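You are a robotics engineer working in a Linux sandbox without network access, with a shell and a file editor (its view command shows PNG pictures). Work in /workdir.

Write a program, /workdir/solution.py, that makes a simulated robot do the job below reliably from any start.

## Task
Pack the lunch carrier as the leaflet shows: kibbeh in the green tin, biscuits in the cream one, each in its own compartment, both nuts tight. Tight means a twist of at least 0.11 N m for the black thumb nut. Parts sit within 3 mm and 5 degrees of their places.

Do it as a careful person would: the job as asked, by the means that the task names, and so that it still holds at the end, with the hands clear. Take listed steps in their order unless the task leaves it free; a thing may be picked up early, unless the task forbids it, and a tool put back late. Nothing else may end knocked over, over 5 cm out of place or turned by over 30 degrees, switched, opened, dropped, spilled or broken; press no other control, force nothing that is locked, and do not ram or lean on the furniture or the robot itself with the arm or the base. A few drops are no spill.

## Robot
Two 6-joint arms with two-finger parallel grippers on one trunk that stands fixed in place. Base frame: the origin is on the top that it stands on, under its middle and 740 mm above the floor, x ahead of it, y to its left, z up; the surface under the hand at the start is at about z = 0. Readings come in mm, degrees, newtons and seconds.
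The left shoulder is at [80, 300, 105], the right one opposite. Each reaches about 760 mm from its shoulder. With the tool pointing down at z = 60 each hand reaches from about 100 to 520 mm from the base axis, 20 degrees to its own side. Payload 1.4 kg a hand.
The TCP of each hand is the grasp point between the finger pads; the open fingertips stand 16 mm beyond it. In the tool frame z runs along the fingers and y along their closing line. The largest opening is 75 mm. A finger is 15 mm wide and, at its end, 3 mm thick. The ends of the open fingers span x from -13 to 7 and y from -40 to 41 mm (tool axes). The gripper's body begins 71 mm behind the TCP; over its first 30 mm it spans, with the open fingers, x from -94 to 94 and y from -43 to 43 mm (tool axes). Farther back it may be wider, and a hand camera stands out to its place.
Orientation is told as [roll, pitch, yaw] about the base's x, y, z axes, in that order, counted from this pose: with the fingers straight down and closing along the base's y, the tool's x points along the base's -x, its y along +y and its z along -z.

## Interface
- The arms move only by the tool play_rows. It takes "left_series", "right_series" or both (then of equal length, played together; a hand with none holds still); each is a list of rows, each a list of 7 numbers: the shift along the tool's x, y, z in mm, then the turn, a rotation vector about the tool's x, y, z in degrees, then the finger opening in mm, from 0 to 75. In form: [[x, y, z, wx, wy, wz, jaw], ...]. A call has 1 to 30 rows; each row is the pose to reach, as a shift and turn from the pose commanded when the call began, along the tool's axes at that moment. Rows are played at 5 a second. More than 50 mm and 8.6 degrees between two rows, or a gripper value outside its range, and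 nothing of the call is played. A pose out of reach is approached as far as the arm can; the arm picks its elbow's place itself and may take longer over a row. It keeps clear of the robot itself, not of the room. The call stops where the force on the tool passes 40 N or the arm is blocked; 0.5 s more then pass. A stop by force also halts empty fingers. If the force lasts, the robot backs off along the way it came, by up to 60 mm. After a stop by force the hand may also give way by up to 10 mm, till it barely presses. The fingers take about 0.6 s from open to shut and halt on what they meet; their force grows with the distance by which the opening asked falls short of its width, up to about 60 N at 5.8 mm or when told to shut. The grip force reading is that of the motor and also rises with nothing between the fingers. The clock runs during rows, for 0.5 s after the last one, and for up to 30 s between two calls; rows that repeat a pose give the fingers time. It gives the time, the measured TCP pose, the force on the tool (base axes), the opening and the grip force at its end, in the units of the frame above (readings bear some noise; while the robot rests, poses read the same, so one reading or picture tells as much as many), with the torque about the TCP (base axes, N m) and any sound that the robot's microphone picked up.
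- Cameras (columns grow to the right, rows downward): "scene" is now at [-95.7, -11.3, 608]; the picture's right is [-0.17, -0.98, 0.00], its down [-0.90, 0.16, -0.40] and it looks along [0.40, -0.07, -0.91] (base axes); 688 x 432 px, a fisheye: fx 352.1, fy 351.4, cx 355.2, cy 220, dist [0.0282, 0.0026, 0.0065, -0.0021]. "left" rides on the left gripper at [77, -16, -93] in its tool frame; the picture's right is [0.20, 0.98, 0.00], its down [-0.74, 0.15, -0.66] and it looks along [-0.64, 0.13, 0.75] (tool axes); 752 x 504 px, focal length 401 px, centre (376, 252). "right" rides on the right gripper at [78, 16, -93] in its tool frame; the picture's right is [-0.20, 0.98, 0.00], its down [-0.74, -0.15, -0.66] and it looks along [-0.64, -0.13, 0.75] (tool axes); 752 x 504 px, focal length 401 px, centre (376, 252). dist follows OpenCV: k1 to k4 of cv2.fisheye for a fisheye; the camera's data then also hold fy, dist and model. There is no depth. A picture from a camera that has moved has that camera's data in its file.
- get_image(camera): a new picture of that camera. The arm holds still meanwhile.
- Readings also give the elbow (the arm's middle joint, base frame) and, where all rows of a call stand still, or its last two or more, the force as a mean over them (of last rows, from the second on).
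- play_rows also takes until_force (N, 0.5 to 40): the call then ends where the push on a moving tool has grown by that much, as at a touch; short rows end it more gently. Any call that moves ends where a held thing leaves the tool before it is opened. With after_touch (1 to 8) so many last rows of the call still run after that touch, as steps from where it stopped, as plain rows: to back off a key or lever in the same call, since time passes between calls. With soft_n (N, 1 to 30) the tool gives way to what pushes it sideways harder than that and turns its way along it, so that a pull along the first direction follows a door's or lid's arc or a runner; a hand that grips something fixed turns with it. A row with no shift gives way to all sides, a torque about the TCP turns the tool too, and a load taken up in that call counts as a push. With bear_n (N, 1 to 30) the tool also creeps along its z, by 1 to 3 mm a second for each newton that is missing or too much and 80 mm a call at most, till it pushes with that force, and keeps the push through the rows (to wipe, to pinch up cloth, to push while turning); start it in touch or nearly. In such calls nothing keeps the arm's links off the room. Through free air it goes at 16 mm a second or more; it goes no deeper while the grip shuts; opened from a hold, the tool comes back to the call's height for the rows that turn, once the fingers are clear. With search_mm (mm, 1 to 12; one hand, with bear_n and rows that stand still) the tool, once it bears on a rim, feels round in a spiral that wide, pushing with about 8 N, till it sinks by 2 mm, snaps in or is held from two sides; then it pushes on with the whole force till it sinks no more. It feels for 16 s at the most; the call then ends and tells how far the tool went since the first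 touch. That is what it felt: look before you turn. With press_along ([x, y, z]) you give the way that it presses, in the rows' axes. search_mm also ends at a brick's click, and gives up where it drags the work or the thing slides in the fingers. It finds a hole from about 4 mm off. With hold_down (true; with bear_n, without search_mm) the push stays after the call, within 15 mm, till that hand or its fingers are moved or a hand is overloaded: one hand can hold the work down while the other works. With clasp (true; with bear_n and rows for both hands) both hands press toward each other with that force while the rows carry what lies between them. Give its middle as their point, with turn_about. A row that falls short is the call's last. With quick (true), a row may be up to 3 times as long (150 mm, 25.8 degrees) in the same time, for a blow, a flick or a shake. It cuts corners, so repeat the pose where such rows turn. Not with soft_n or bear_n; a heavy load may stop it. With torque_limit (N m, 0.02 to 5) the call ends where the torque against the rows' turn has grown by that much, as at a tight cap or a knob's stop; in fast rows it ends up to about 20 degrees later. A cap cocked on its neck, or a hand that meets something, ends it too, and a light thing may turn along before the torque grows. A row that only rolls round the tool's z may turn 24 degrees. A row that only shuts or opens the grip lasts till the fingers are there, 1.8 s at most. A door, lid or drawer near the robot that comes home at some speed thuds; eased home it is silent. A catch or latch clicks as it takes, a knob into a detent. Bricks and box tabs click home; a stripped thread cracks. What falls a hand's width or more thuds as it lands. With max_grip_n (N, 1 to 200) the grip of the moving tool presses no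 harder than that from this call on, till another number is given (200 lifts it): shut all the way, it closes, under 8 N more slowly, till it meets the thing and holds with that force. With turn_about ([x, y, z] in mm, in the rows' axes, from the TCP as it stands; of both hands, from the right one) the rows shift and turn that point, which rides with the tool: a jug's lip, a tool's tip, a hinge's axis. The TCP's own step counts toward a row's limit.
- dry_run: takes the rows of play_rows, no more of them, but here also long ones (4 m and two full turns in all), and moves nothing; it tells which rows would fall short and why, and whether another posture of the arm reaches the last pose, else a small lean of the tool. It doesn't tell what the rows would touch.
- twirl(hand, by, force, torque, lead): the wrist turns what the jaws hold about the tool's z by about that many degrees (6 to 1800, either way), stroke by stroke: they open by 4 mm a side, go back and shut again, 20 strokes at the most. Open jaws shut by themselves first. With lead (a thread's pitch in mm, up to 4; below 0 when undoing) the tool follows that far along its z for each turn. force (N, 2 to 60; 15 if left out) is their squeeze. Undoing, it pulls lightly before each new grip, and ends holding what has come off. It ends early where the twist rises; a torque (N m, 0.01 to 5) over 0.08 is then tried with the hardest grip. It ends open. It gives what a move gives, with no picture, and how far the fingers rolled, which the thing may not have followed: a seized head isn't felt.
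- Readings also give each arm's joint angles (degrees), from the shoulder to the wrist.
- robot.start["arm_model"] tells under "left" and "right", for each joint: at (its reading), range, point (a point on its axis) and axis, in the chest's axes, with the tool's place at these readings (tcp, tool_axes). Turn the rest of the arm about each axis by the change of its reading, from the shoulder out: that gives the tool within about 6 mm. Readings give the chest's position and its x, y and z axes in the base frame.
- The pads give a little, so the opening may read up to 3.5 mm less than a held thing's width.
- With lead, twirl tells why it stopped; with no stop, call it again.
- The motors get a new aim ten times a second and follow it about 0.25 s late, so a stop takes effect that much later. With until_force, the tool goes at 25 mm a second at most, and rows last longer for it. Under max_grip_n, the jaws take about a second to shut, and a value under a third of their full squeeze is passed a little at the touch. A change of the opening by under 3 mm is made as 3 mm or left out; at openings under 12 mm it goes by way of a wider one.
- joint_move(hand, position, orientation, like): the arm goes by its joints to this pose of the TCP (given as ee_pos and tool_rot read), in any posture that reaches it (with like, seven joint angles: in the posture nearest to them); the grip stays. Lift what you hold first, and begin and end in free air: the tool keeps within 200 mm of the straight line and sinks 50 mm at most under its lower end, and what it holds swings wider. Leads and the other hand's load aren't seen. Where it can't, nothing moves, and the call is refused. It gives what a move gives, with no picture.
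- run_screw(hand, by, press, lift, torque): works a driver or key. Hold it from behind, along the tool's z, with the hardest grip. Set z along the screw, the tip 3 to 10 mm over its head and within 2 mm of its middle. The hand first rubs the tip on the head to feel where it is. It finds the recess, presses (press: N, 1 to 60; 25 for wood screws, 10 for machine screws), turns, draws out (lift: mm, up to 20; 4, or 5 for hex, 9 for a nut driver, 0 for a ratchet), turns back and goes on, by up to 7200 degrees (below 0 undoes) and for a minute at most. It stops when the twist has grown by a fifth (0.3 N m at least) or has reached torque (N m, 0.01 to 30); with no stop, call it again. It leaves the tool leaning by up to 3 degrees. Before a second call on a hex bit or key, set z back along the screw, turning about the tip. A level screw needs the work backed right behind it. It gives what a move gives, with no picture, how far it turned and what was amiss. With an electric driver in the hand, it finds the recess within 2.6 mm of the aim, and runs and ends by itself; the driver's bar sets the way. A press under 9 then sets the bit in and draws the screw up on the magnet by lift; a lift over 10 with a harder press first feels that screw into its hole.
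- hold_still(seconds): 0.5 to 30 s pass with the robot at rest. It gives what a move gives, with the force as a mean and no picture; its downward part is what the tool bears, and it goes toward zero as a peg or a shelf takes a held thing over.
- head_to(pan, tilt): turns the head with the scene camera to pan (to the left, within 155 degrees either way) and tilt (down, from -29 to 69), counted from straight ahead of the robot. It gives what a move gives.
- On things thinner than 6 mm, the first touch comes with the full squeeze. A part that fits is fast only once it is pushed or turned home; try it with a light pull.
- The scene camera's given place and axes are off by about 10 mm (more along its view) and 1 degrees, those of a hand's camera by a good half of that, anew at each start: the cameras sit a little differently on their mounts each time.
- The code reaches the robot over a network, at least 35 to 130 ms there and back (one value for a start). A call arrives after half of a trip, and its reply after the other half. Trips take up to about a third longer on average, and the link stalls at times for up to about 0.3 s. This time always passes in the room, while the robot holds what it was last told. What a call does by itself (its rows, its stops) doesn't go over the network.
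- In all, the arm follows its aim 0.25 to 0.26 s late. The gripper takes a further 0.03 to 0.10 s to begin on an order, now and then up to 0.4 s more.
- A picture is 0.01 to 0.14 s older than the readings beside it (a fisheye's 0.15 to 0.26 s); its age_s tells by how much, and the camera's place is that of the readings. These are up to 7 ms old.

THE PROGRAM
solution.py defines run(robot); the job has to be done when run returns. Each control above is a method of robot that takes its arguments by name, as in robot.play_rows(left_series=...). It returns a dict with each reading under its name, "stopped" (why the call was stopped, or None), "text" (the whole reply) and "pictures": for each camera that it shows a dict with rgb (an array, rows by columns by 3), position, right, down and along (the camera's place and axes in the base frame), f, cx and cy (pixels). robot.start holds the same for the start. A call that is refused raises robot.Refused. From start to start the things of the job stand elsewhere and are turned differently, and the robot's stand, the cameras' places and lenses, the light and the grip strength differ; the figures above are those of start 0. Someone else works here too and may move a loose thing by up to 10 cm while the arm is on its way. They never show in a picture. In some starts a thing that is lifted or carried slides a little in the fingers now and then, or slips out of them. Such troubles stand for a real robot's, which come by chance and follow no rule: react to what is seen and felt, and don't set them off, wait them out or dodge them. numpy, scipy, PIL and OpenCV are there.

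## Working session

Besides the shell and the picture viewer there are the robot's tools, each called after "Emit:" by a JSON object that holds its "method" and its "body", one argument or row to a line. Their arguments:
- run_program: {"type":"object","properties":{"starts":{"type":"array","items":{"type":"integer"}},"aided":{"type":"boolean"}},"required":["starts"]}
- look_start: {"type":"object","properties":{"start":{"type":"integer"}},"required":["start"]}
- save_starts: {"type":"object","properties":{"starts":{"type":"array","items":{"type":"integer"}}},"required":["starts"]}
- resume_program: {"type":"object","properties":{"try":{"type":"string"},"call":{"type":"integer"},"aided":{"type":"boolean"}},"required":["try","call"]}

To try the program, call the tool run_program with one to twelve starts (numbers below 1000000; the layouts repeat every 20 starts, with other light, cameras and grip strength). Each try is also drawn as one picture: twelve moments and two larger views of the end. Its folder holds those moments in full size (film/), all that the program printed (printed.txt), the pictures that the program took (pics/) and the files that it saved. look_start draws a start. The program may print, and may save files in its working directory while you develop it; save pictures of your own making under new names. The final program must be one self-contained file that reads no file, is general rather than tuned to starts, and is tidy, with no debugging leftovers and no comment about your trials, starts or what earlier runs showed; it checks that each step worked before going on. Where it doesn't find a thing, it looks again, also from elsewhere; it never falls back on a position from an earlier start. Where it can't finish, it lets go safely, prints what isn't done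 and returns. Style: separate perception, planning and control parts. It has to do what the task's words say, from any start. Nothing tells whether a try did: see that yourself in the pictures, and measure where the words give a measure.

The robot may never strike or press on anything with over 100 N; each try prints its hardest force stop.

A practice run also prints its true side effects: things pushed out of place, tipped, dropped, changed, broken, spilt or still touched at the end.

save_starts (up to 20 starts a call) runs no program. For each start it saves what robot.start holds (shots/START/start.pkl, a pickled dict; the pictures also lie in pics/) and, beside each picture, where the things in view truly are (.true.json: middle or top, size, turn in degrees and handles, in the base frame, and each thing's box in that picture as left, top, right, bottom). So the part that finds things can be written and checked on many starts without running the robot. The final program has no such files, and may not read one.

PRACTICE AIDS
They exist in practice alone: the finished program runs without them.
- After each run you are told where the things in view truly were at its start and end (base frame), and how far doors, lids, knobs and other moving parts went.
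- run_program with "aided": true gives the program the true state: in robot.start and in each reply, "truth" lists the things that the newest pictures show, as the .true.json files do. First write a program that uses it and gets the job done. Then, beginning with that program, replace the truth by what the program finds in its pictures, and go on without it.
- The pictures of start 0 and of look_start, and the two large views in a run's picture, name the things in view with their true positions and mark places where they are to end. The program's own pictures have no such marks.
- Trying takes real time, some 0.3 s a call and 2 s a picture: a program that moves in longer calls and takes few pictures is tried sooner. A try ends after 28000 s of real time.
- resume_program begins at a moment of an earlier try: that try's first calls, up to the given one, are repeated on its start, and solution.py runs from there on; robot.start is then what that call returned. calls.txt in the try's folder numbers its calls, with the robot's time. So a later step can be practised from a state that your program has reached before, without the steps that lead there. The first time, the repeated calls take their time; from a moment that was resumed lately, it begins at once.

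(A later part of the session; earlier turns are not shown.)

```bash
cd /workdir; wc -l src/*.py; cat mk.sh; cat dev/tail.py
```

```text
  183 src/a_geometry.py
  282 src/b_models.py
  224 src/c_vision.py
  352 src/d_survey.py
  159 src/e_calibration.py
  346 src/f_planning.py
  159 src/g_control.py
  303 src/h_job.py
 2008 total
#!/bin/bash
# usage: mk.sh [exp/file.py]  -> solution.py with the development tail;  mk.sh final -> without
if [ "$1" = final ]; then cat src/*.py > solution.py; else cat src/*.py dev/tail.py $1 > solution.py; fi
python -c "import ast;ast.parse(open('solution.py').read())"; python -m pyflakes solution.py 2>/dev/null | head

# ---------------- development only ----------------
import pickle, time, traceback, sys
np.set_printoptions(suppress=True, precision=1, linewidth=200)
class Logged:
    def __init__(s, robot):
        s._r = robot; s.start = robot.start; s.Refused = robot.Refused; s.log = [dict(call='start', kw={}, out=s._strip(robot.start))]; s.truth = robot.start.get('truth'); s.time = 0
    def _strip(s, o):
        o = dict(o); o.pop('text', None) if not o.get('stopped') else None
        if o.get('pictures'): o['pictures'] = {k: {a: b for a, b in p.items() if a != 'rgb'} for k, p in o['pictures'].items()}
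        return o
    def __getattr__(s, name):
        f = getattr(s._r, name)
        def call(**kw):
            try: o = f(**kw)
            except s._r.Refused as e:
                s.log.append(dict(call=name, kw=kw, refused=str(e))); trace('REFUSED', e); raise
            for p in (o.get('pictures') or {}).values(): p['call'] = len(s.log)
            s.log.append(dict(call=name, kw=kw, out=s._strip(o))); s.time = o.get('time_s', s.time)
            if o.get('truth'): s.truth = o['truth']
            odd = {k: v for k, v in o.items() if v and (k in ('stopped', 'heard') or 'reach' in k)}
            if odd: trace('!!', odd)
            return o
        return call
    def things(s, name):
        t = s.truth or []; t = t['things'] if isinstance(t, dict) else t
        return [x for x in t if name in x['name']]
TRACE = open('trace.txt', 'w'); FITS = []; T0 = time.time()
def trace(*a): print(len(R.log)-1, f'{R.time:.0f}s', *a, file=TRACE, flush=True)
TN = {'frame': 'frame', 'green tin': 'enamel', 'cream tin': 'enamel', 'lid': 'lid', 'handle': 'handle', 'kibbeh': 'kibbeh', 'biscuit': 'biscuit', 'nut': 'nut'}
def versus(t):
    c = [x for x in R.things(TN[t.kind.name])]
    if not c: return f'{t.kind.name} {t.middle} t{tilt_of(t.pose):.0f}'
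    x = min(c, key=lambda x: length(x['centre']-t.middle))
    return f"{t.kind.name} err{t.middle-x['centre']}" + ('' if t.kind.round else f" y{wrap(yaw_of(t.pose)-x['yaw'],180):.1f}") + f" t{tilt_of(t.pose):.1f}/{x['tilt']}"
_pinit = Picture.__init__
def _pi(self, shot, *a, **k): _pinit(self, shot, *a, **k); self.call = shot.get('call', 0)
Picture.__init__ = _pi
_fit = fit
def fit(picture, things, doubt, play=None, others=()):
    before = [t.pose for t in things]; r = _fit(picture, things, doubt, play, others); who = sys._getframe(1).f_code.co_name
    if isinstance(things[0].kind, Kind):
        hand = picture.distortion is None
        FITS.append(dict(call=picture.call, who=who, pose=picture.pose, tool=picture.blockers[0][1] if hand else None, gap=2*picture.blockers[0][0].solids[0].corners[:, 1].min() if hand else 0, kinds=[t.kind.name for t in things], before=before,
                         after=[t.pose for t in things], others=[(t.kind.name, t.pose) for t in others], doubt=doubt, play=play, match=r.match, evidence=r.evidence))
        if hand and who != 'observe' and (who != 'identify' or r.overall > .4): trace(f' fit{len(FITS)-1}', who, f'm{r.overall:.2f}', versus(things[0]), *([versus(things[-1])] if len(things) > 1 else []))
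    return r
def traced(cls, name, after=None, before=None):
    f = getattr(cls, name)
    def g(self, *a, **k):
        if before: trace(name, before(self, *a, **k))
        try: r = f(self, *a, **k)
        except Exception as e:
            if not getattr(e, 'told', 0): trace('TROUBLE' if isinstance(e, Trouble) else 'ERROR', name, repr(e)[:300]); e.told = 1
            raise
        if after: trace(name, after(self, r, *a, **k))
        return r
    setattr(cls, name, g)
def snap(name):
    j = JOB[0]; car = j.scene.carrier
    SNAPS[len(R.log)-1] = dict(name=name, arms={s: dict(errors=a.calibration.errors, mount=a.calibration.mount, command=a.command, jaw=a.jaw, hold=a.hold) for s, a in j.crew.arms.items()}, head=j.lookout.head_error,
        loose=[(t.kind.name, t.pose, t.doubt) for t in j.scene.loose], held=j.scene.held and (j.scene.held.kind.name, j.scene.held.pose, None), clutter=j.scene.clutter,
        frame=car and car.frame.pose, seats=car and [(s.pose, s.thing is not None) for s in car.seats])
    return name
SNAPS = {}; JOB = []
_jinit = Job.__init__
def _ji(self, robot): _jinit(self, robot); JOB.append(self)
Job.__init__ = _ji
traced(Lookout, 'take_stock', lambda s, r, p: '; '.join(versus(t) for t in s.scene.things))
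traced(Lookout, 'search', None, lambda s, k: k.name)
traced(Adjustment, 'observe', lambda s, r, c, *a: f'{c.side} {r} {c.errors}')
traced(Packer, 'advance', None, lambda s, k: snap(k.name))
traced(Packer, 'choose', lambda s, r, t: f'{r.side} lean{180-tilt_of(r.thing.pose@r.grasp):.0f} cost{r.cost:.1f} at{r.thing.middle}')
traced(Packer, 'seat', None, lambda s, arm, seat, goal: f'{seat.pose[:3,3]} heading{yaw_of(goal@inverse(arm.hold)@pose_of(TOOL_DOWN)):.0f}')
traced(Packer, 'set_down', None, lambda s, arm: '')
traced(Arm, 'descend', lambda s, r, goal, *a: f'left {r:.1f} err{nudge_between(goal, s.pose)}')
traced(Arm, 'grip', lambda s, r, h: f'jaw{s.jaw} gap{s.gap} f{s.squeeze}')
traced(Carrier, 'accept', lambda s, r, seat: f'{r}', lambda s, seat: f'{untwist(inverse(seat.pose)@s.local(seat.thing.pose))}')
_run = run
def run(robot):
    global R
    R = Logged(robot)
    try: (globals().get('experiment') or _run)(R)
    except Exception: trace(traceback.format_exc()[-900:]); print(traceback.format_exc()[-300:])
    finally:
        trace(f'END real {time.time()-T0:.0f}s cpu {time.process_time():.0f}s'); pickle.dump(R.log, open('log.pkl', 'wb')); pickle.dump((FITS, SNAPS), open('fits.pkl', 'wb'))
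```

```bash
cd /workdir; cat src/a_geometry.py src/b_models.py
```

```text
"""Packs the lunch carrier: two filled tins, lid, handle and two tight thumb nuts.

Lengths are in mm and angles in degrees. A pose is a 4x4 matrix in the robot's base frame.
A part's own frame has its origin in the middle of its underside and its x along the posts' line.
"""
import copy
import functools
import itertools
import types
from dataclasses import dataclass

import cv2
import numpy as np
from scipy.optimize import least_squares
from scipy.spatial import ConvexHull

# ======================================================================================
# Geometry
# ======================================================================================

UP = np.array([0.0, 0.0, 1.0])
TOOL_DOWN = np.diag([-1.0, 1.0, -1.0])
SIDES = ("left", "right")


def rotation(vector):
    """Rotation matrix of a rotation vector."""
    return cv2.Rodrigues(np.radians(np.asarray(vector, float)))[0]


def rotation_vector(matrix):
    return np.degrees(cv2.Rodrigues(np.ascontiguousarray(matrix))[0].ravel())


def about_x(angle):
    return rotation([angle, 0, 0])


def about_y(angle):
    return rotation([0, angle, 0])


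def about_z(angle):
    return rotation([0, 0, angle])


def pose_of(turn=None, place=(0, 0, 0)):
    pose = np.eye(4)
    if turn is not None:
        pose[:3, :3] = turn
    pose[:3, 3] = place
    return pose


def shift(x=0.0, y=0.0, z=0.0):
    return pose_of(place=(x, y, z))


def twist(step):
    """Pose of a shift (first three numbers) and a rotation vector (last three)."""
    return pose_of(rotation(step[3:6]), step[:3])


def untwist(pose):
    return np.concatenate([pose[:3, 3], rotation_vector(pose[:3, :3])])


def inverse(pose):
    return pose_of(pose[:3, :3].T, -pose[:3, :3].T @ pose[:3, 3])


def apply(pose, points):
    return np.asarray(points, float) @ pose[:3, :3].T + pose[:3, 3]


def length(vectors):
    return np.linalg.norm(vectors, axis=-1)


def unit(vectors):
    return vectors / (length(vectors)[..., None] + 1e-12)


def wrap(angle, period=360.0):
    return (angle + period / 2) % period - period / 2


def bearing(vector):
    return float(np.degrees(np.arctan2(vector[1], vector[0])))


def yaw_of(pose):
    return bearing(pose[:3, 0])


def tilt_of(pose):
    return float(np.degrees(np.arccos(np.clip(pose[2, 2], -1, 1))))


def upright(place, yaw=0.0):
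    return pose_of(about_z(yaw), place)


def turned_about(pose, point, vector):
    """The pose after a rotation about a point, both given in the base frame."""
    turn = rotation(vector)
    return pose_of(turn, point - turn @ point) @ pose


def gap_between(first, second):
    """Distance and angle between two poses."""
    step = untwist(inverse(first) @ second)
    return length(step[:3]), length(step[3:])


def blend(first, second, share):
    """The pose a share of the straight way from one pose to another."""
    return first @ twist(share * untwist(inverse(first) @ second))


def tool_turn(yaw, pitch=0.0, roll=0.0):
    """Tool orientation: fingers down, leaned away from the hand camera by pitch, turned by yaw."""
    return about_z(yaw) @ about_y(-pitch) @ about_x(roll) @ TOOL_DOWN


class Kinematics:
    """One arm's chain: turntable, three joints in a plane, a sideways wrist joint and the roll."""

    UPPER_ARM, FOREARM, WRIST_LINK, ELBOW_BEND, SHOULDER_OFFSET = 264.0, 252.3, 74.0, 13.76, 20.0
    WRIST_TO_TCP = np.array([44.0, 0.0, 166.2])
    LOW = np.array([-148.0, -88.0, 24.0, -88.0, 2.0, -118.0])
    HIGH = np.array([173.0, 118.0, 175.0, 88.0, 178.0, 118.0])

    def __init__(self, side):
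        self.sign = 1 if side == "left" else -1
        self.base = np.array([60.0, 300.0 * self.sign, 105.0])

    def joint_places(self, joints):
        """Shoulder, elbow, forearm's end and wrist centre."""
        slopes = np.radians(np.cumsum(joints[1:4]) - [0, self.ELBOW_BEND, 0])
        links = np.array([self.UPPER_ARM, self.FOREARM, self.WRIST_LINK])
        out = self.SHOULDER_OFFSET + np.concatenate([[0], np.cumsum(links * np.sin(slopes))])
        up = np.concatenate([[0], np.cumsum(links * np.cos(slopes))])
        azimuth = np.radians(-self.sign * joints[0])
        return self.base + np.stack([out * np.cos(azimuth), out * np.sin(azimuth), up], 1)

    def forward(self, joints):
        turn = (about_z(-self.sign * joints[0]) @ about_y(np.sum(joints[1:4]) - 180)
                @ about_x(self.sign * (joints[4] - 90)) @ about_z(self.sign * joints[5]) @ TOOL_DOWN)
        return pose_of(turn, self.joint_places(joints)[3] + turn @ self.WRIST_TO_TCP)

    def solve(self, pose):
        """Joint angles for a tool pose, or None if it is too far; the limits are not checked."""
        wrist = pose[:3, 3] - pose[:3, :3] @ self.WRIST_TO_TCP - self.base
        azimuth = bearing(wrist)
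        local = about_z(-azimuth) @ pose[:3, :3]
        sideways = np.degrees(np.arcsin(np.clip(local[1, 2], -1, 1)))
        slope = np.degrees(np.arctan2(local[0, 2], local[2, 2])) % 360
        out = np.hypot(*wrist[:2]) - self.SHOULDER_OFFSET - self.WRIST_LINK * np.sin(np.radians(slope))
        up = wrist[2] - self.WRIST_LINK * np.cos(np.radians(slope))
        cosine = ((out ** 2 + up ** 2 - self.UPPER_ARM ** 2 - self.FOREARM ** 2)
                  / (2 * self.UPPER_ARM * self.FOREARM))
        if abs(cosine) > 1:
            return None
        bend = np.arccos(cosine)
        shoulder = np.degrees(np.arctan2(out, up) - np.arctan2(self.FOREARM * np.sin(bend),
                                                               self.UPPER_ARM + self.FOREARM * cosine))
        elbow = np.degrees(bend) + self.ELBOW_BEND
        roll = bearing(((about_y(slope - 180) @ about_x(sideways)).T @ local @ TOOL_DOWN)[:, 0])
        return np.array([-self.sign * azimuth, shoulder, elbow, slope - shoulder - elbow,
                         90 + self.sign * sideways, self.sign * roll])

    def margin(self, joints):
        """How far the nearest joint is from its limit; below zero when out of reach."""
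        if joints is None:
            return -99.0
        return float(min(np.min(joints - self.LOW), np.min(self.HIGH - joints)))


def nominal_camera_mount(side):
    """Pose of a hand camera (x right, y down, z along its view) in the tool frame, as designed."""
    swing = about_z(-11.73 if side == "left" else 11.73)
    return pose_of(swing @ about_y(-41.0) @ about_z(90.0), swing @ [79.15, 0.0, -93.5])


# ======================================================================================
# Models of the things and of the robot
# ======================================================================================

def turned(profile, x=0.0):
    """Corners of a body of revolution about an upright axis, from pairs of radius and height."""
    count = max(12, int(np.pi / np.arccos(1 - 0.08 / max(radius for radius, _ in profile))))
    angles = np.arange(count) * 2 * np.pi / count
    return np.array([(x + radius * np.cos(angle), radius * np.sin(angle), z)
                     for radius, z in profile for angle in angles])


def cylinder(radius, low, high, x=0.0):
    return turned([(radius, low), (radius, high)], x)


def box(xs, ys, zs):
    return np.array(list(itertools.product(xs, ys, zs)), float)


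def rod(start, end, radius, count=12):
    """Corners of a round bar between two points."""
    across = np.linalg.svd(np.subtract(end, start)[None])[2][1:]
    angles = np.arange(count) * 2 * np.pi / count
    ring = radius * np.stack([np.cos(angles), np.sin(angles)], 1) @ across
    return np.concatenate([ring + start, ring + end])


class Solid:
    """A convex body given by its corners, perhaps with a convex hollow that opens on its faces."""

    def __init__(self, corners, hollow=None):
        self.hull = ConvexHull(corners)
        self.corners = corners
        self.planes = np.unique(self.hull.equations.round(5), axis=0)
        self.middle = (corners.min(0) + corners.max(0)) / 2
        self.radius = length(corners - self.middle).max()
        self.hollow = None if hollow is None else Solid(hollow)

    def distance(self, points):
        """How far points are outside, or at least that far; below zero inside."""
        outside = (points @ self.planes[:, :3].T + self.planes[:, 3]).max(-1)
        return outside if self.hollow is None else np.maximum(outside, -self.hollow.distance(points))

    def passage(self, eye, rays, grow):
        """The shares of each ray at which it enters and leaves the body."""
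        rates = rays @ self.planes[:, :3].T
        shares = (grow - self.planes[:, :3] @ eye - self.planes[:, 3]) / np.where(rates == 0, 1e-9, rates)
        return np.where(rates < 0, shares, 0).max(1), np.where(rates >= 0, shares, 1).min(1)

    def hides(self, eye, rays, grow):
        enters, leaves = self.passage(eye, rays, grow)
        hidden = enters < leaves
        if self.hollow is not None:
            first, last = self.hollow.passage(eye, rays, 0.3 + abs(grow))
            hidden &= (first > enters) | (last < leaves)
        return hidden

    def ridges(self):
        """Each edge as its two ends and the outward normals of the two faces that meet there."""
        found = []
        for body in filter(None, (self, self.hollow)):
            faces, corners = body.hull.equations, body.hull.simplices
            flush = np.abs(faces[:, None] - self.planes).max(2).min(1) < 1e-3
            normals = np.where(flush[:, None], 1, -1) * faces[:, :3]
            for first, slot in itertools.product(range(len(faces)), range(3)):
                second = body.hull.neighbors[first, slot]
                if first < second and normals[first] @ normals[second] < 0.9999:
                    found.append([*body.corners[np.delete(corners[first], slot)], normals[first], normals[second]])
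        return np.array(found)


class Shape:
    """A union of solids, with points along its edges for matching pictures and for keeping clear."""

    SPACING = 4.0

    def __init__(self, *solids):
        self.solids = [solid if isinstance(solid, Solid) else Solid(solid) for solid in solids]
        self.corners = np.concatenate([solid.corners for solid in self.solids])
        self.middle = (self.corners.min(0) + self.corners.max(0)) / 2
        self.radius = length(self.corners - self.middle).max()

    def edges(self):
        """Rows of a point, the stretch of edge it stands for and the two normals there."""
        kept = []
        for solid in self.solids:
            rows = np.array([[start + (index + 0.5) / count * (end - start), (end - start) / count, first, second]
                             for start, end, first, second in solid.ridges()
                             for count in [int(np.ceil(length(end - start) / self.SPACING))]
                             for index in range(count)])
            for other in self.solids:
                if other is not solid:
                    probes = rows[:, :1] + 0.3 * rows[:, 2:] - 0.1 * rows[:, :1:-1]
                    rows = rows[other.distance(probes).min(1) > 0]
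            kept.append(rows)
        return np.concatenate(kept)

    def cloud(self):
        """Surface points about 3 mm apart."""
        points = np.concatenate([self.edges[:, 0], self.corners])
        return points[np.unique(np.round(points / 3.5), axis=0, return_index=True)[1]]

    def edges_seen_from(self, eye):
        """Points and stretches of the edges that face an eye, and which of them are outlines."""
        points, stretches, normals = self.edges[:, 0], self.edges[:, 1], self.edges[:, 2:]
        facing = (np.einsum("nfi,ni->nf", normals, eye - points) > 0).sum(1)
        sharp = (normals[:, 0] * normals[:, 1]).sum(1) < 0.5
        seen = (facing == 1) | (sharp & (facing == 2))
        return points[seen], stretches[seen], facing[seen] == 1

    def hides(self, eye, points, grow):
        """Which points the shape, grown by a margin, hides from an eye."""
        rays = points - eye
        directions = unit(rays)
        hidden = np.zeros(len(points), bool)
        for solid in self.solids:
            offset = solid.middle - eye
            near = offset @ offset - (directions @ offset) ** 2 < (solid.radius + 2 * abs(grow)) ** 2
            near &= ~hidden
            if near.any():
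                hidden[near] = solid.hides(eye, rays[near], grow)
        return hidden

    def distance(self, points):
        """How far each point is from the shape, at least."""
        return np.min([solid.distance(points) for solid in self.solids], 0)

    def clearance(self, pose, points, enough=30.0):
        """How far the shape, at a pose, keeps from all these points; no more than enough."""
        local = (points - pose[:3, 3]) @ pose[:3, :3]
        local = local[np.all((local > self.corners.min(0) - enough) & (local < self.corners.max(0) + enough), 1)]
        return float(self.distance(local).min(initial=enough))

    def lowest(self, pose):
        return float((self.corners @ pose[2, :3]).min() + pose[2, 3])


POST_X, POST_TOP, LID_TOP, THREAD_START = 78.0, 112.0, 92.0, 103.9
BOARD_HEIGHT = 8.0
ENDS = (1, -1)


def frame_shape():
    return Shape(cylinder(63, 0, 8), box((-88, 88), (-11, 11), (0, 8)),
                 *[turned([(3, 8), (3, POST_TOP - 0.8), (2.2, POST_TOP)], end * POST_X) for end in ENDS])


def tin_shape():
    return Shape(Solid(cylinder(60, 0, 40), cylinder(57, 4, 40)),
                 box((-57, 57), (-1.5, 1.5), (4, 13.5)), box((-1.5, 1.5), (-57, 57), (4, 13.5)),
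                 *[Solid(cylinder(9, 22, 34, end * POST_X), cylinder(4, 22, 34, end * POST_X)) for end in ENDS],
                 *[box((end * 59, end * 71), (-6, 6), (24, 32)) for end in ENDS])


def lid_shape():
    return Shape(cylinder(55, 0, 6), cylinder(60, 6, 9), cylinder(10.5, 9, 28))


def handle_shape():
    solids = [rod((-24, 0, 46), (24, 0, 46), 8, 24)]
    for end in ENDS:
        solids += [Solid(cylinder(11, 0, 6, end * POST_X), cylinder(3.7, 0, 6, end * POST_X)),
                   box((end * 35.5, end * 73), (-9.4, 9.4), (0, 6)),
                   rod((end * 42, 0, 5), (end * 33, 0, 44), 3), rod((end * 34, 0, 46), (end * 23, 0, 46), 3)]
    return Shape(*solids)


def nut_shape():
    return Shape(Solid(cylinder(13, 8, 19), cylinder(3.3, 8, 19)), Solid(cylinder(7, 0, 8), cylinder(3.3, 0, 8)))


def kibbeh_shape():
    return Shape(turned([(11.5, 0), (15, 1.6), (16.4, 5), (16.9, 13), (16.4, 21), (15, 24.4), (11.5, 26)]))


def biscuit_shape():
    return Shape(turned([(15, 0), (17, 4), (17, 10), (15, 17), (10.5, 23), (5, 25.7), (1, 26)]))


FINGER_TIP = np.concatenate([box((-7, 6), (0, 2.5), [15]), box((-14, 6), (0, 4.5), [5]), box((-35, 6), (0, 9), [-18])])
FINGER_ROOT = np.concatenate([box((-35, 6), (0, 9), [-18]), box((-54, 6), (0, 18), [-39]),
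                              box((-70, 6), (0, 25), [-55, -71])])
HAND_BODY = [Solid(box((-94, 94), (-43, 43), (-101, -71))), Solid(rod((-44, 0, -100), (-44, 0, -200), 42, 8)),
             Solid(box((-40, 100), (-36, 36), (-135, -76)))]


@functools.lru_cache(maxsize=None)
def finger_shape(gap):
    return Shape(*[(piece + [0, gap / 2, 0]) * [1, end, 1] for piece in (FINGER_TIP, FINGER_ROOT) for end in ENDS])


HAND = Shape(*HAND_BODY)


def arm_shape(kinematics, joints):
    """The links of an arm, somewhat thicker than they are, in the base frame."""
    places = kinematics.joint_places(joints)
    return Shape(*[rod(start - 40 * unit(end - start), end + 45 * unit(end - start), 58, 8)
                   for start, end in zip(places, places[1:])])


MAST = Shape(cylinder(58, 0, 14), rod((0, 0, 0), (-14, 0, 55), 48, 12), rod((0, 0, 0), (-150, 0, 570), 28, 8))
STANDS = Shape(*[piece for y in (300, -300)
                 for piece in (box((15, 105), (y - 105, y + 105), (0, 12)), rod((60, y, 0), (60, y, 105), 50, 12))])
FIXTURES = np.concatenate([MAST.cloud, STANDS.cloud])


def disc_points(radii, z):
    return np.array([(radius * np.cos(angle), radius * np.sin(angle), z)
                     for radius in radii for angle in np.radians(np.arange(0, 360, 30))])


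@dataclass(eq=False)
class Kind:
    """What a sort of thing looks like.

    tint is its colour against the table's wood, as logarithms of brightness, red over green and green
    over blue; patch holds points that show this colour, and spot the radii within which and beyond
    which it is seen and not seen from above. turns are the yaws at which it looks the same, tilts the
    ways in which it may lie; contrast weighs the tints so that a small thing differs by 1 from its ground.
    """
    name: str
    count: int
    shape: Shape
    tint: tuple
    leeway: tuple
    patch: np.ndarray
    spot: tuple
    turns: tuple = tuple(range(0, 360, 15))
    tilts: tuple = (0,)
    contrast: tuple = (0, 0, 0)

    @property
    def round(self):
        return len(self.turns) > 2

    @property
    def small(self):
        return self.shape.radius < 40


FRAME = Kind("frame", 1, frame_shape(), (0.08, -0.21, -0.31), (0.3, 0.08, 0.08), disc_points((20, 45), 8), (52, 75), (0, 180))
GREEN_TIN = Kind("green tin", 1, tin_shape(), (-0.7, -1.3, 0.05), (0.6, 0.5, 0.25), disc_points((20, 45), 28), (52, 85), (0, 180))
CREAM_TIN = Kind("cream tin", 1, GREEN_TIN.shape, (0.1, -0.17, -0.02), (0.6, 0.045, 0.1), GREEN_TIN.patch, (52, 85), (0, 180))
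LID = Kind("lid", 1, lid_shape(), (-0.3, -0.16, -0.24), (0.45, 0.07, 0.09), disc_points((35, 50), 9), (50, 70))
HANDLE = Kind("handle", 1, handle_shape(), (-0.05, 0.35, 0.4), (0.4, 0.2, 0.3), box((-16, -8, 0, 8, 16), (-2, 2), [46]), (7, 30), (0, 180))
KIBBEH = Kind("kibbeh", 4, kibbeh_shape(), (-0.85, 0.4, 0.05), (0.35, 0.13, 0.2), disc_points((4, 8), 13), (13, 28), tilts=(0, 90), contrast=(-0.5, 3, 0))
BISCUIT = Kind("biscuit", 4, biscuit_shape(), (0.6, -0.11, 0.05), (0.55, 0.15, 0.3), disc_points((4, 8), 13), (14, 26), contrast=(1.5, -7.5, 5))
NUT = Kind("nut", 2, nut_shape(), (-1.9, -0.24, -0.43), (0.55, 0.17, 0.2), disc_points((4, 7), 12), (9, 22), tilts=(0, 90, 180), contrast=(-1.5, 0, 0))
KINDS = (FRAME, GREEN_TIN, CREAM_TIN, LID, HANDLE, KIBBEH, BISCUIT, NUT)


@dataclass(eq=False)
class Thing:
    kind: Kind
    pose: np.ndarray
    doubt: np.ndarray = None

    @property
    def shape(self):
        return self.kind.shape

    @property
    def middle(self):
        return apply(self.pose, self.shape.middle)

    @property
    def bottom(self):
        return self.shape.lowest(self.pose)

    @property
    def top(self):
        return float(apply(self.pose, self.shape.corners)[:, 2].max())

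    @property
    def standing(self):
        return tilt_of(self.pose) < 35
```

```bash
cd /workdir; cat src/c_vision.py
```

```text
# ======================================================================================
# Perception: pictures, and fitting shapes to their edges
# ======================================================================================

def tint_of(colours):
    """Logarithms of brightness, of red over green and of green over blue."""
    logs = np.log(colours + 4)
    return np.stack([logs[..., 1], logs[..., 0] - logs[..., 1], logs[..., 1] - logs[..., 2]], -1)


class Picture:
    """One camera picture, its pose, and the parts of the robot that stand in its view."""

    DIRECTIONS = 8

    def __init__(self, shot, pose=None, blockers=()):
        self.rgb = np.asarray(shot["rgb"], np.float32)
        self.focus = np.array([shot["f"], shot.get("fy", shot["f"])])
        self.centre = np.array([shot["cx"], shot["cy"]])
        self.distortion = shot["dist"] if shot.get("model") == "fisheye" else None
        if pose is None:
            pose = pose_of(np.array([shot["right"], shot["down"], shot["along"]]).T, shot["position"])
        self.pose = pose
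        self.blockers = list(blockers)
        self.size = np.array(self.rgb.shape[1::-1])
        self.tones = cv2.GaussianBlur(np.sqrt(self.rgb * 255), (0, 0), 0.7)

    @property
    def eye(self):
        return self.pose[:3, 3]

    def yellowness(self):
        """The same picture with tones in which flutes and shadows hardly show."""
        twin = copy.copy(self)
        tints = tint_of(cv2.GaussianBlur(self.rgb, (0, 0), 0.9) + 8)
        twin.tones = tints @ np.float32([[12, 0], [-190, 0], [125, 30]])
        twin.__dict__.pop("edge_maps", None)
        return twin

    def project(self, points):
        local = (points - self.eye) @ self.pose[:3, :3]
        if self.distortion is None:
            return self.centre + self.focus * local[..., :2] / np.maximum(local[..., 2:], 1.0)
        angle = np.arctan2(length(local[..., :2]), local[..., 2])
        angle = angle * np.polyval([*self.distortion[::-1], 1.0], angle ** 2)
        return self.centre + self.focus * unit(local[..., :2]) * angle[..., None]

    def contains(self, pixels, border=3):
        return np.all((pixels > border) & (pixels < self.size - 1 - border), axis=-1)

    def shows(self, points, things=()):
        """Which points lie in the picture and are hidden neither by the robot nor by these things."""
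        shown = self.contains(self.project(points))
        for shape, pose, grow in ([(shape, pose, 1.0) for shape, pose in self.blockers]
                                  + [(thing.shape, thing.pose, -0.3) for thing in things]):
            back = inverse(pose)
            shown[shown] = ~shape.hides(apply(back, self.eye), apply(back, points[shown]), grow)
        return shown

    def sample(self, image, pixels):
        """An image's values at a two-dimensional array of pixel positions."""
        return cv2.remap(image, pixels.astype(np.float32), None, cv2.INTER_LINEAR, borderMode=cv2.BORDER_REPLICATE)

    def edge_maps(self):
        """For each direction, how clearly an edge runs across it near each pixel, less the usual."""
        across, down = (cv2.Sobel(self.tones, cv2.CV_32F, *order) / 8 for order in ((1, 0), (0, 1)))
        xx, xy, yy = (cv2.GaussianBlur(product.sum(2), (0, 0), 1.0)
                      for product in (across * across, across * down, down * down))
        maps = []
        for angle in np.arange(self.DIRECTIONS) * np.pi / self.DIRECTIONS:
            cosine, sine = float(np.cos(angle)), float(np.sin(angle))
            energy = np.clip(xx * cosine ** 2 + 2 * xy * cosine * sine + yy * sine ** 2, 0, xx + yy)
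            clarity = np.maximum(np.sqrt(energy) - 1.3 * np.sqrt(xx + yy - energy), 0) / (np.sqrt(energy) + 4)
            maps.append(cv2.GaussianBlur(clarity, (0, 0), 1.3) - 0.6 * cv2.blur(clarity, (21, 21)))
        return np.array(maps)

    def nearest_edges(self, pixels, normals, reach):
        """Offset along each normal to the likeliest edge within reach, and that edge's strength."""
        offsets = np.arange(-reach - 2, reach + 3)
        line = pixels[:, None] + offsets[:, None] * normals[:, None]
        sideways = normals[:, None, ::-1] * [1, -1]
        tones = sum(self.sample(self.tones, line + step * sideways) for step in (-1.2, 0, 1.2)) / 3
        slopes = length(tones[:, 2:] - tones[:, :-2]) / 2
        before, here, after = slopes[:, :-2], slopes[:, 1:-1], slopes[:, 2:]
        strengths = np.where((here > before) & (here >= after), here, 0)
        offsets = offsets[2:-2] + 0.5 * (before - after) / np.minimum(before - 2 * here + after, -1e-6) * (strengths > 0)
        best = np.argmax(strengths / (strengths + 8) * np.exp(-1.2 * (offsets / reach) ** 2), 1)
        return offsets[np.arange(len(best)), best], strengths[np.arange(len(best)), best]


class Outline:
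    """The edge points of some things that a picture should show."""

    def __init__(self, picture, things, others=()):
        found = []
        for number, thing in enumerate(things):
            points, stretches, outer = thing.shape.edges_seen_from(apply(inverse(thing.pose), picture.eye))
            found.append((apply(thing.pose, points), stretches @ thing.pose[:3, :3].T, outer,
                          np.full(len(points), number)))
        points, stretches, outer, owners = (np.concatenate(column) for column in zip(*found))
        shown = picture.shows(points, [*things, *others])
        self.points, self.outer, self.owners = points[shown], outer[shown], owners[shown]
        self.pixels = picture.project(self.points)
        runs = picture.project(self.points + stretches[shown]) - self.pixels
        self.normals = unit(runs)[:, ::-1] * [1, -1]
        self.weights = np.minimum(length(runs) / 8, 1) * np.where(self.outer, 1.0, 0.6)


def lever(arm):
    """How a shift and turn about a point moves something at an offset from that point."""
    matrix = np.eye(6)
    matrix[:3, 3:] = np.radians(np.cross(np.eye(3), arm).T)
    return matrix


def nudged(pose, step):
    """A pose after a shift and a turn about its own origin, both along the base's axes."""
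    return pose_of(rotation(step[3:]) @ pose[:3, :3], pose[:3, 3] + step[:3])


def nudge_between(first, second):
    return np.concatenate([second[:3, 3] - first[:3, 3], rotation_vector(second[:3, :3] @ first[:3, :3].T)])


def doubt_of(sizes, axes=np.eye(3)):
    """Covariance of a pose from the standard deviations of its shifts and turns along some axes."""
    frame = np.kron(np.eye(2), axes)
    return frame @ np.diag(np.square(sizes)) @ frame.T


def search(picture, things, doubt, others=()):
    """Moves a rigid group, within the doubt about its first member, to where the edges fit best."""
    starts = [thing.pose for thing in things]
    origin = starts[0][:3, 3]
    radius = things[0].shape.radius
    distance = length(origin - picture.eye)
    step = 2.5 * distance / picture.focus[0]
    view = np.roll(np.linalg.svd((origin - picture.eye)[None])[2], -1, 0).T
    spread = np.linalg.cholesky(view.T @ doubt[:3, :3] @ view)
    strides = [step, step, step * distance / radius] / np.diag(spread)
    grid = np.array(list(itertools.product(*[np.arange(-(2.7 // s), 2.7 // s + 1) * s for s in strides])))
    grid = grid[length(grid) < 2.8]
    shifts = (grid @ spread.T @ view.T).astype(np.float32)
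    turn_step = min(np.degrees(step / radius), 15.0)
    turn_count = min(2.5 * np.sqrt(doubt[5, 5]), 180) // turn_step
    best_score, best_poses = -np.inf, starts
    for angle in np.arange(-turn_count, turn_count + 1) * turn_step:
        for thing, start in zip(things, starts):
            thing.pose = turned_about(start, origin, [0, 0, angle])
        outline = Outline(picture, things, others)
        if outline.weights.sum() < 3:
            continue
        picks = np.searchsorted(np.cumsum(outline.weights), np.linspace(0.01, 0.99, 120) * outline.weights.sum())
        bins = np.round(np.arctan2(*outline.normals[picks].T[::-1]) * picture.DIRECTIONS / np.pi).astype(int)
        pixels = picture.project(outline.points[picks] + shifts[:, None]).round().astype(int).clip(0, picture.size - 1)
        scores = picture.edge_maps[bins % picture.DIRECTIONS, pixels[..., 1], pixels[..., 0]].mean(1)
        scores -= 0.004 * (length(grid) ** 2 + angle ** 2 / doubt[5, 5])
        if scores.max() > best_score:
            best_score = scores.max()
            best_poses = [shift(*shifts[scores.argmax()]) @ thing.pose for thing in things]
    for thing, pose in zip(things, best_poses):
        thing.pose = pose


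@dataclass
class Fit:
    """How well fitted things match a picture, and what the picture tells about their poses."""
    match: np.ndarray
    evidence: np.ndarray
    information: np.ndarray
    doubt: np.ndarray

    @property
    def overall(self):
        return float(self.match @ self.evidence / max(self.evidence.sum(), 1e-6))


def refine(picture, things, expected, doubt, others=(), reaches=(5, 4, 3, 2, 2)):
    """Adjusts the things' poses to nearby edges, weighed against the expected poses and their doubt."""
    count = len(things)
    stiffness = np.linalg.inv(doubt)
    result = Fit(np.zeros(count), np.zeros(count), np.zeros_like(doubt), doubt)
    for reach in reaches:
        outline = Outline(picture, things, others)
        if len(outline.points) < 8:
            break
        offsets, strengths = picture.nearest_edges(outline.pixels, outline.normals, reach)
        pulls = np.stack([((picture.project(outline.points + 0.1 * axis) - outline.pixels) * outline.normals).sum(1)
                          for axis in np.eye(3)], 1) / 0.1
        arms = outline.points - np.array([thing.pose[:3, 3] for thing in things])[outline.owners]
        slopes = np.zeros((len(pulls), count, 6))
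        slopes[np.arange(len(pulls)), outline.owners] = np.hstack([pulls, np.radians(np.cross(arms, pulls))])
        slopes = slopes.reshape(len(pulls), -1)
        strayed = np.concatenate([nudge_between(pose, thing.pose) for pose, thing in zip(expected, things)])
        clear = np.clip(strengths / 2.5 - 0.4, 0, 1)
        step = np.zeros(6 * count)
        for _ in range(5):
            weights = outline.weights * clear / (1 + ((offsets - slopes @ step) / (0.3 * reach)) ** 2) / 0.6 ** 2
            information = slopes.T @ (slopes * weights[:, None])
            step = np.linalg.solve(information + stiffness, slopes.T @ (weights * offsets) - stiffness @ strayed)
        for thing, part in zip(things, step.reshape(-1, 6)):
            thing.pose = nudged(thing.pose, part)
        agreed = clear * np.exp(-0.5 * ((offsets - slopes @ step) / 0.9) ** 2)
        evidence = np.bincount(outline.owners, outline.weights, count)
        match = np.bincount(outline.owners, outline.weights * agreed, count) / np.maximum(evidence, 1e-6)
        result = Fit(match, evidence, information, np.linalg.inv(information + stiffness))
    return result


def fit(picture, things, doubt, play=None, others=()):
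    """Fits a group whose first member has this doubt, and whose others each have some play on it."""
    if things[0].kind is BISCUIT:
        picture = picture.yellowness
    expected = [thing.pose for thing in things]
    search(picture, things, doubt, others)
    levers = np.vstack([lever(pose[:3, 3] - expected[0][:3, 3]) for pose in expected])
    joint = levers @ doubt @ levers.T
    for number, loose in enumerate(play or (), 1):
        joint[6 * number:6 * number + 6, 6 * number:6 * number + 6] += loose
    return refine(picture, things, expected, joint, others)
```

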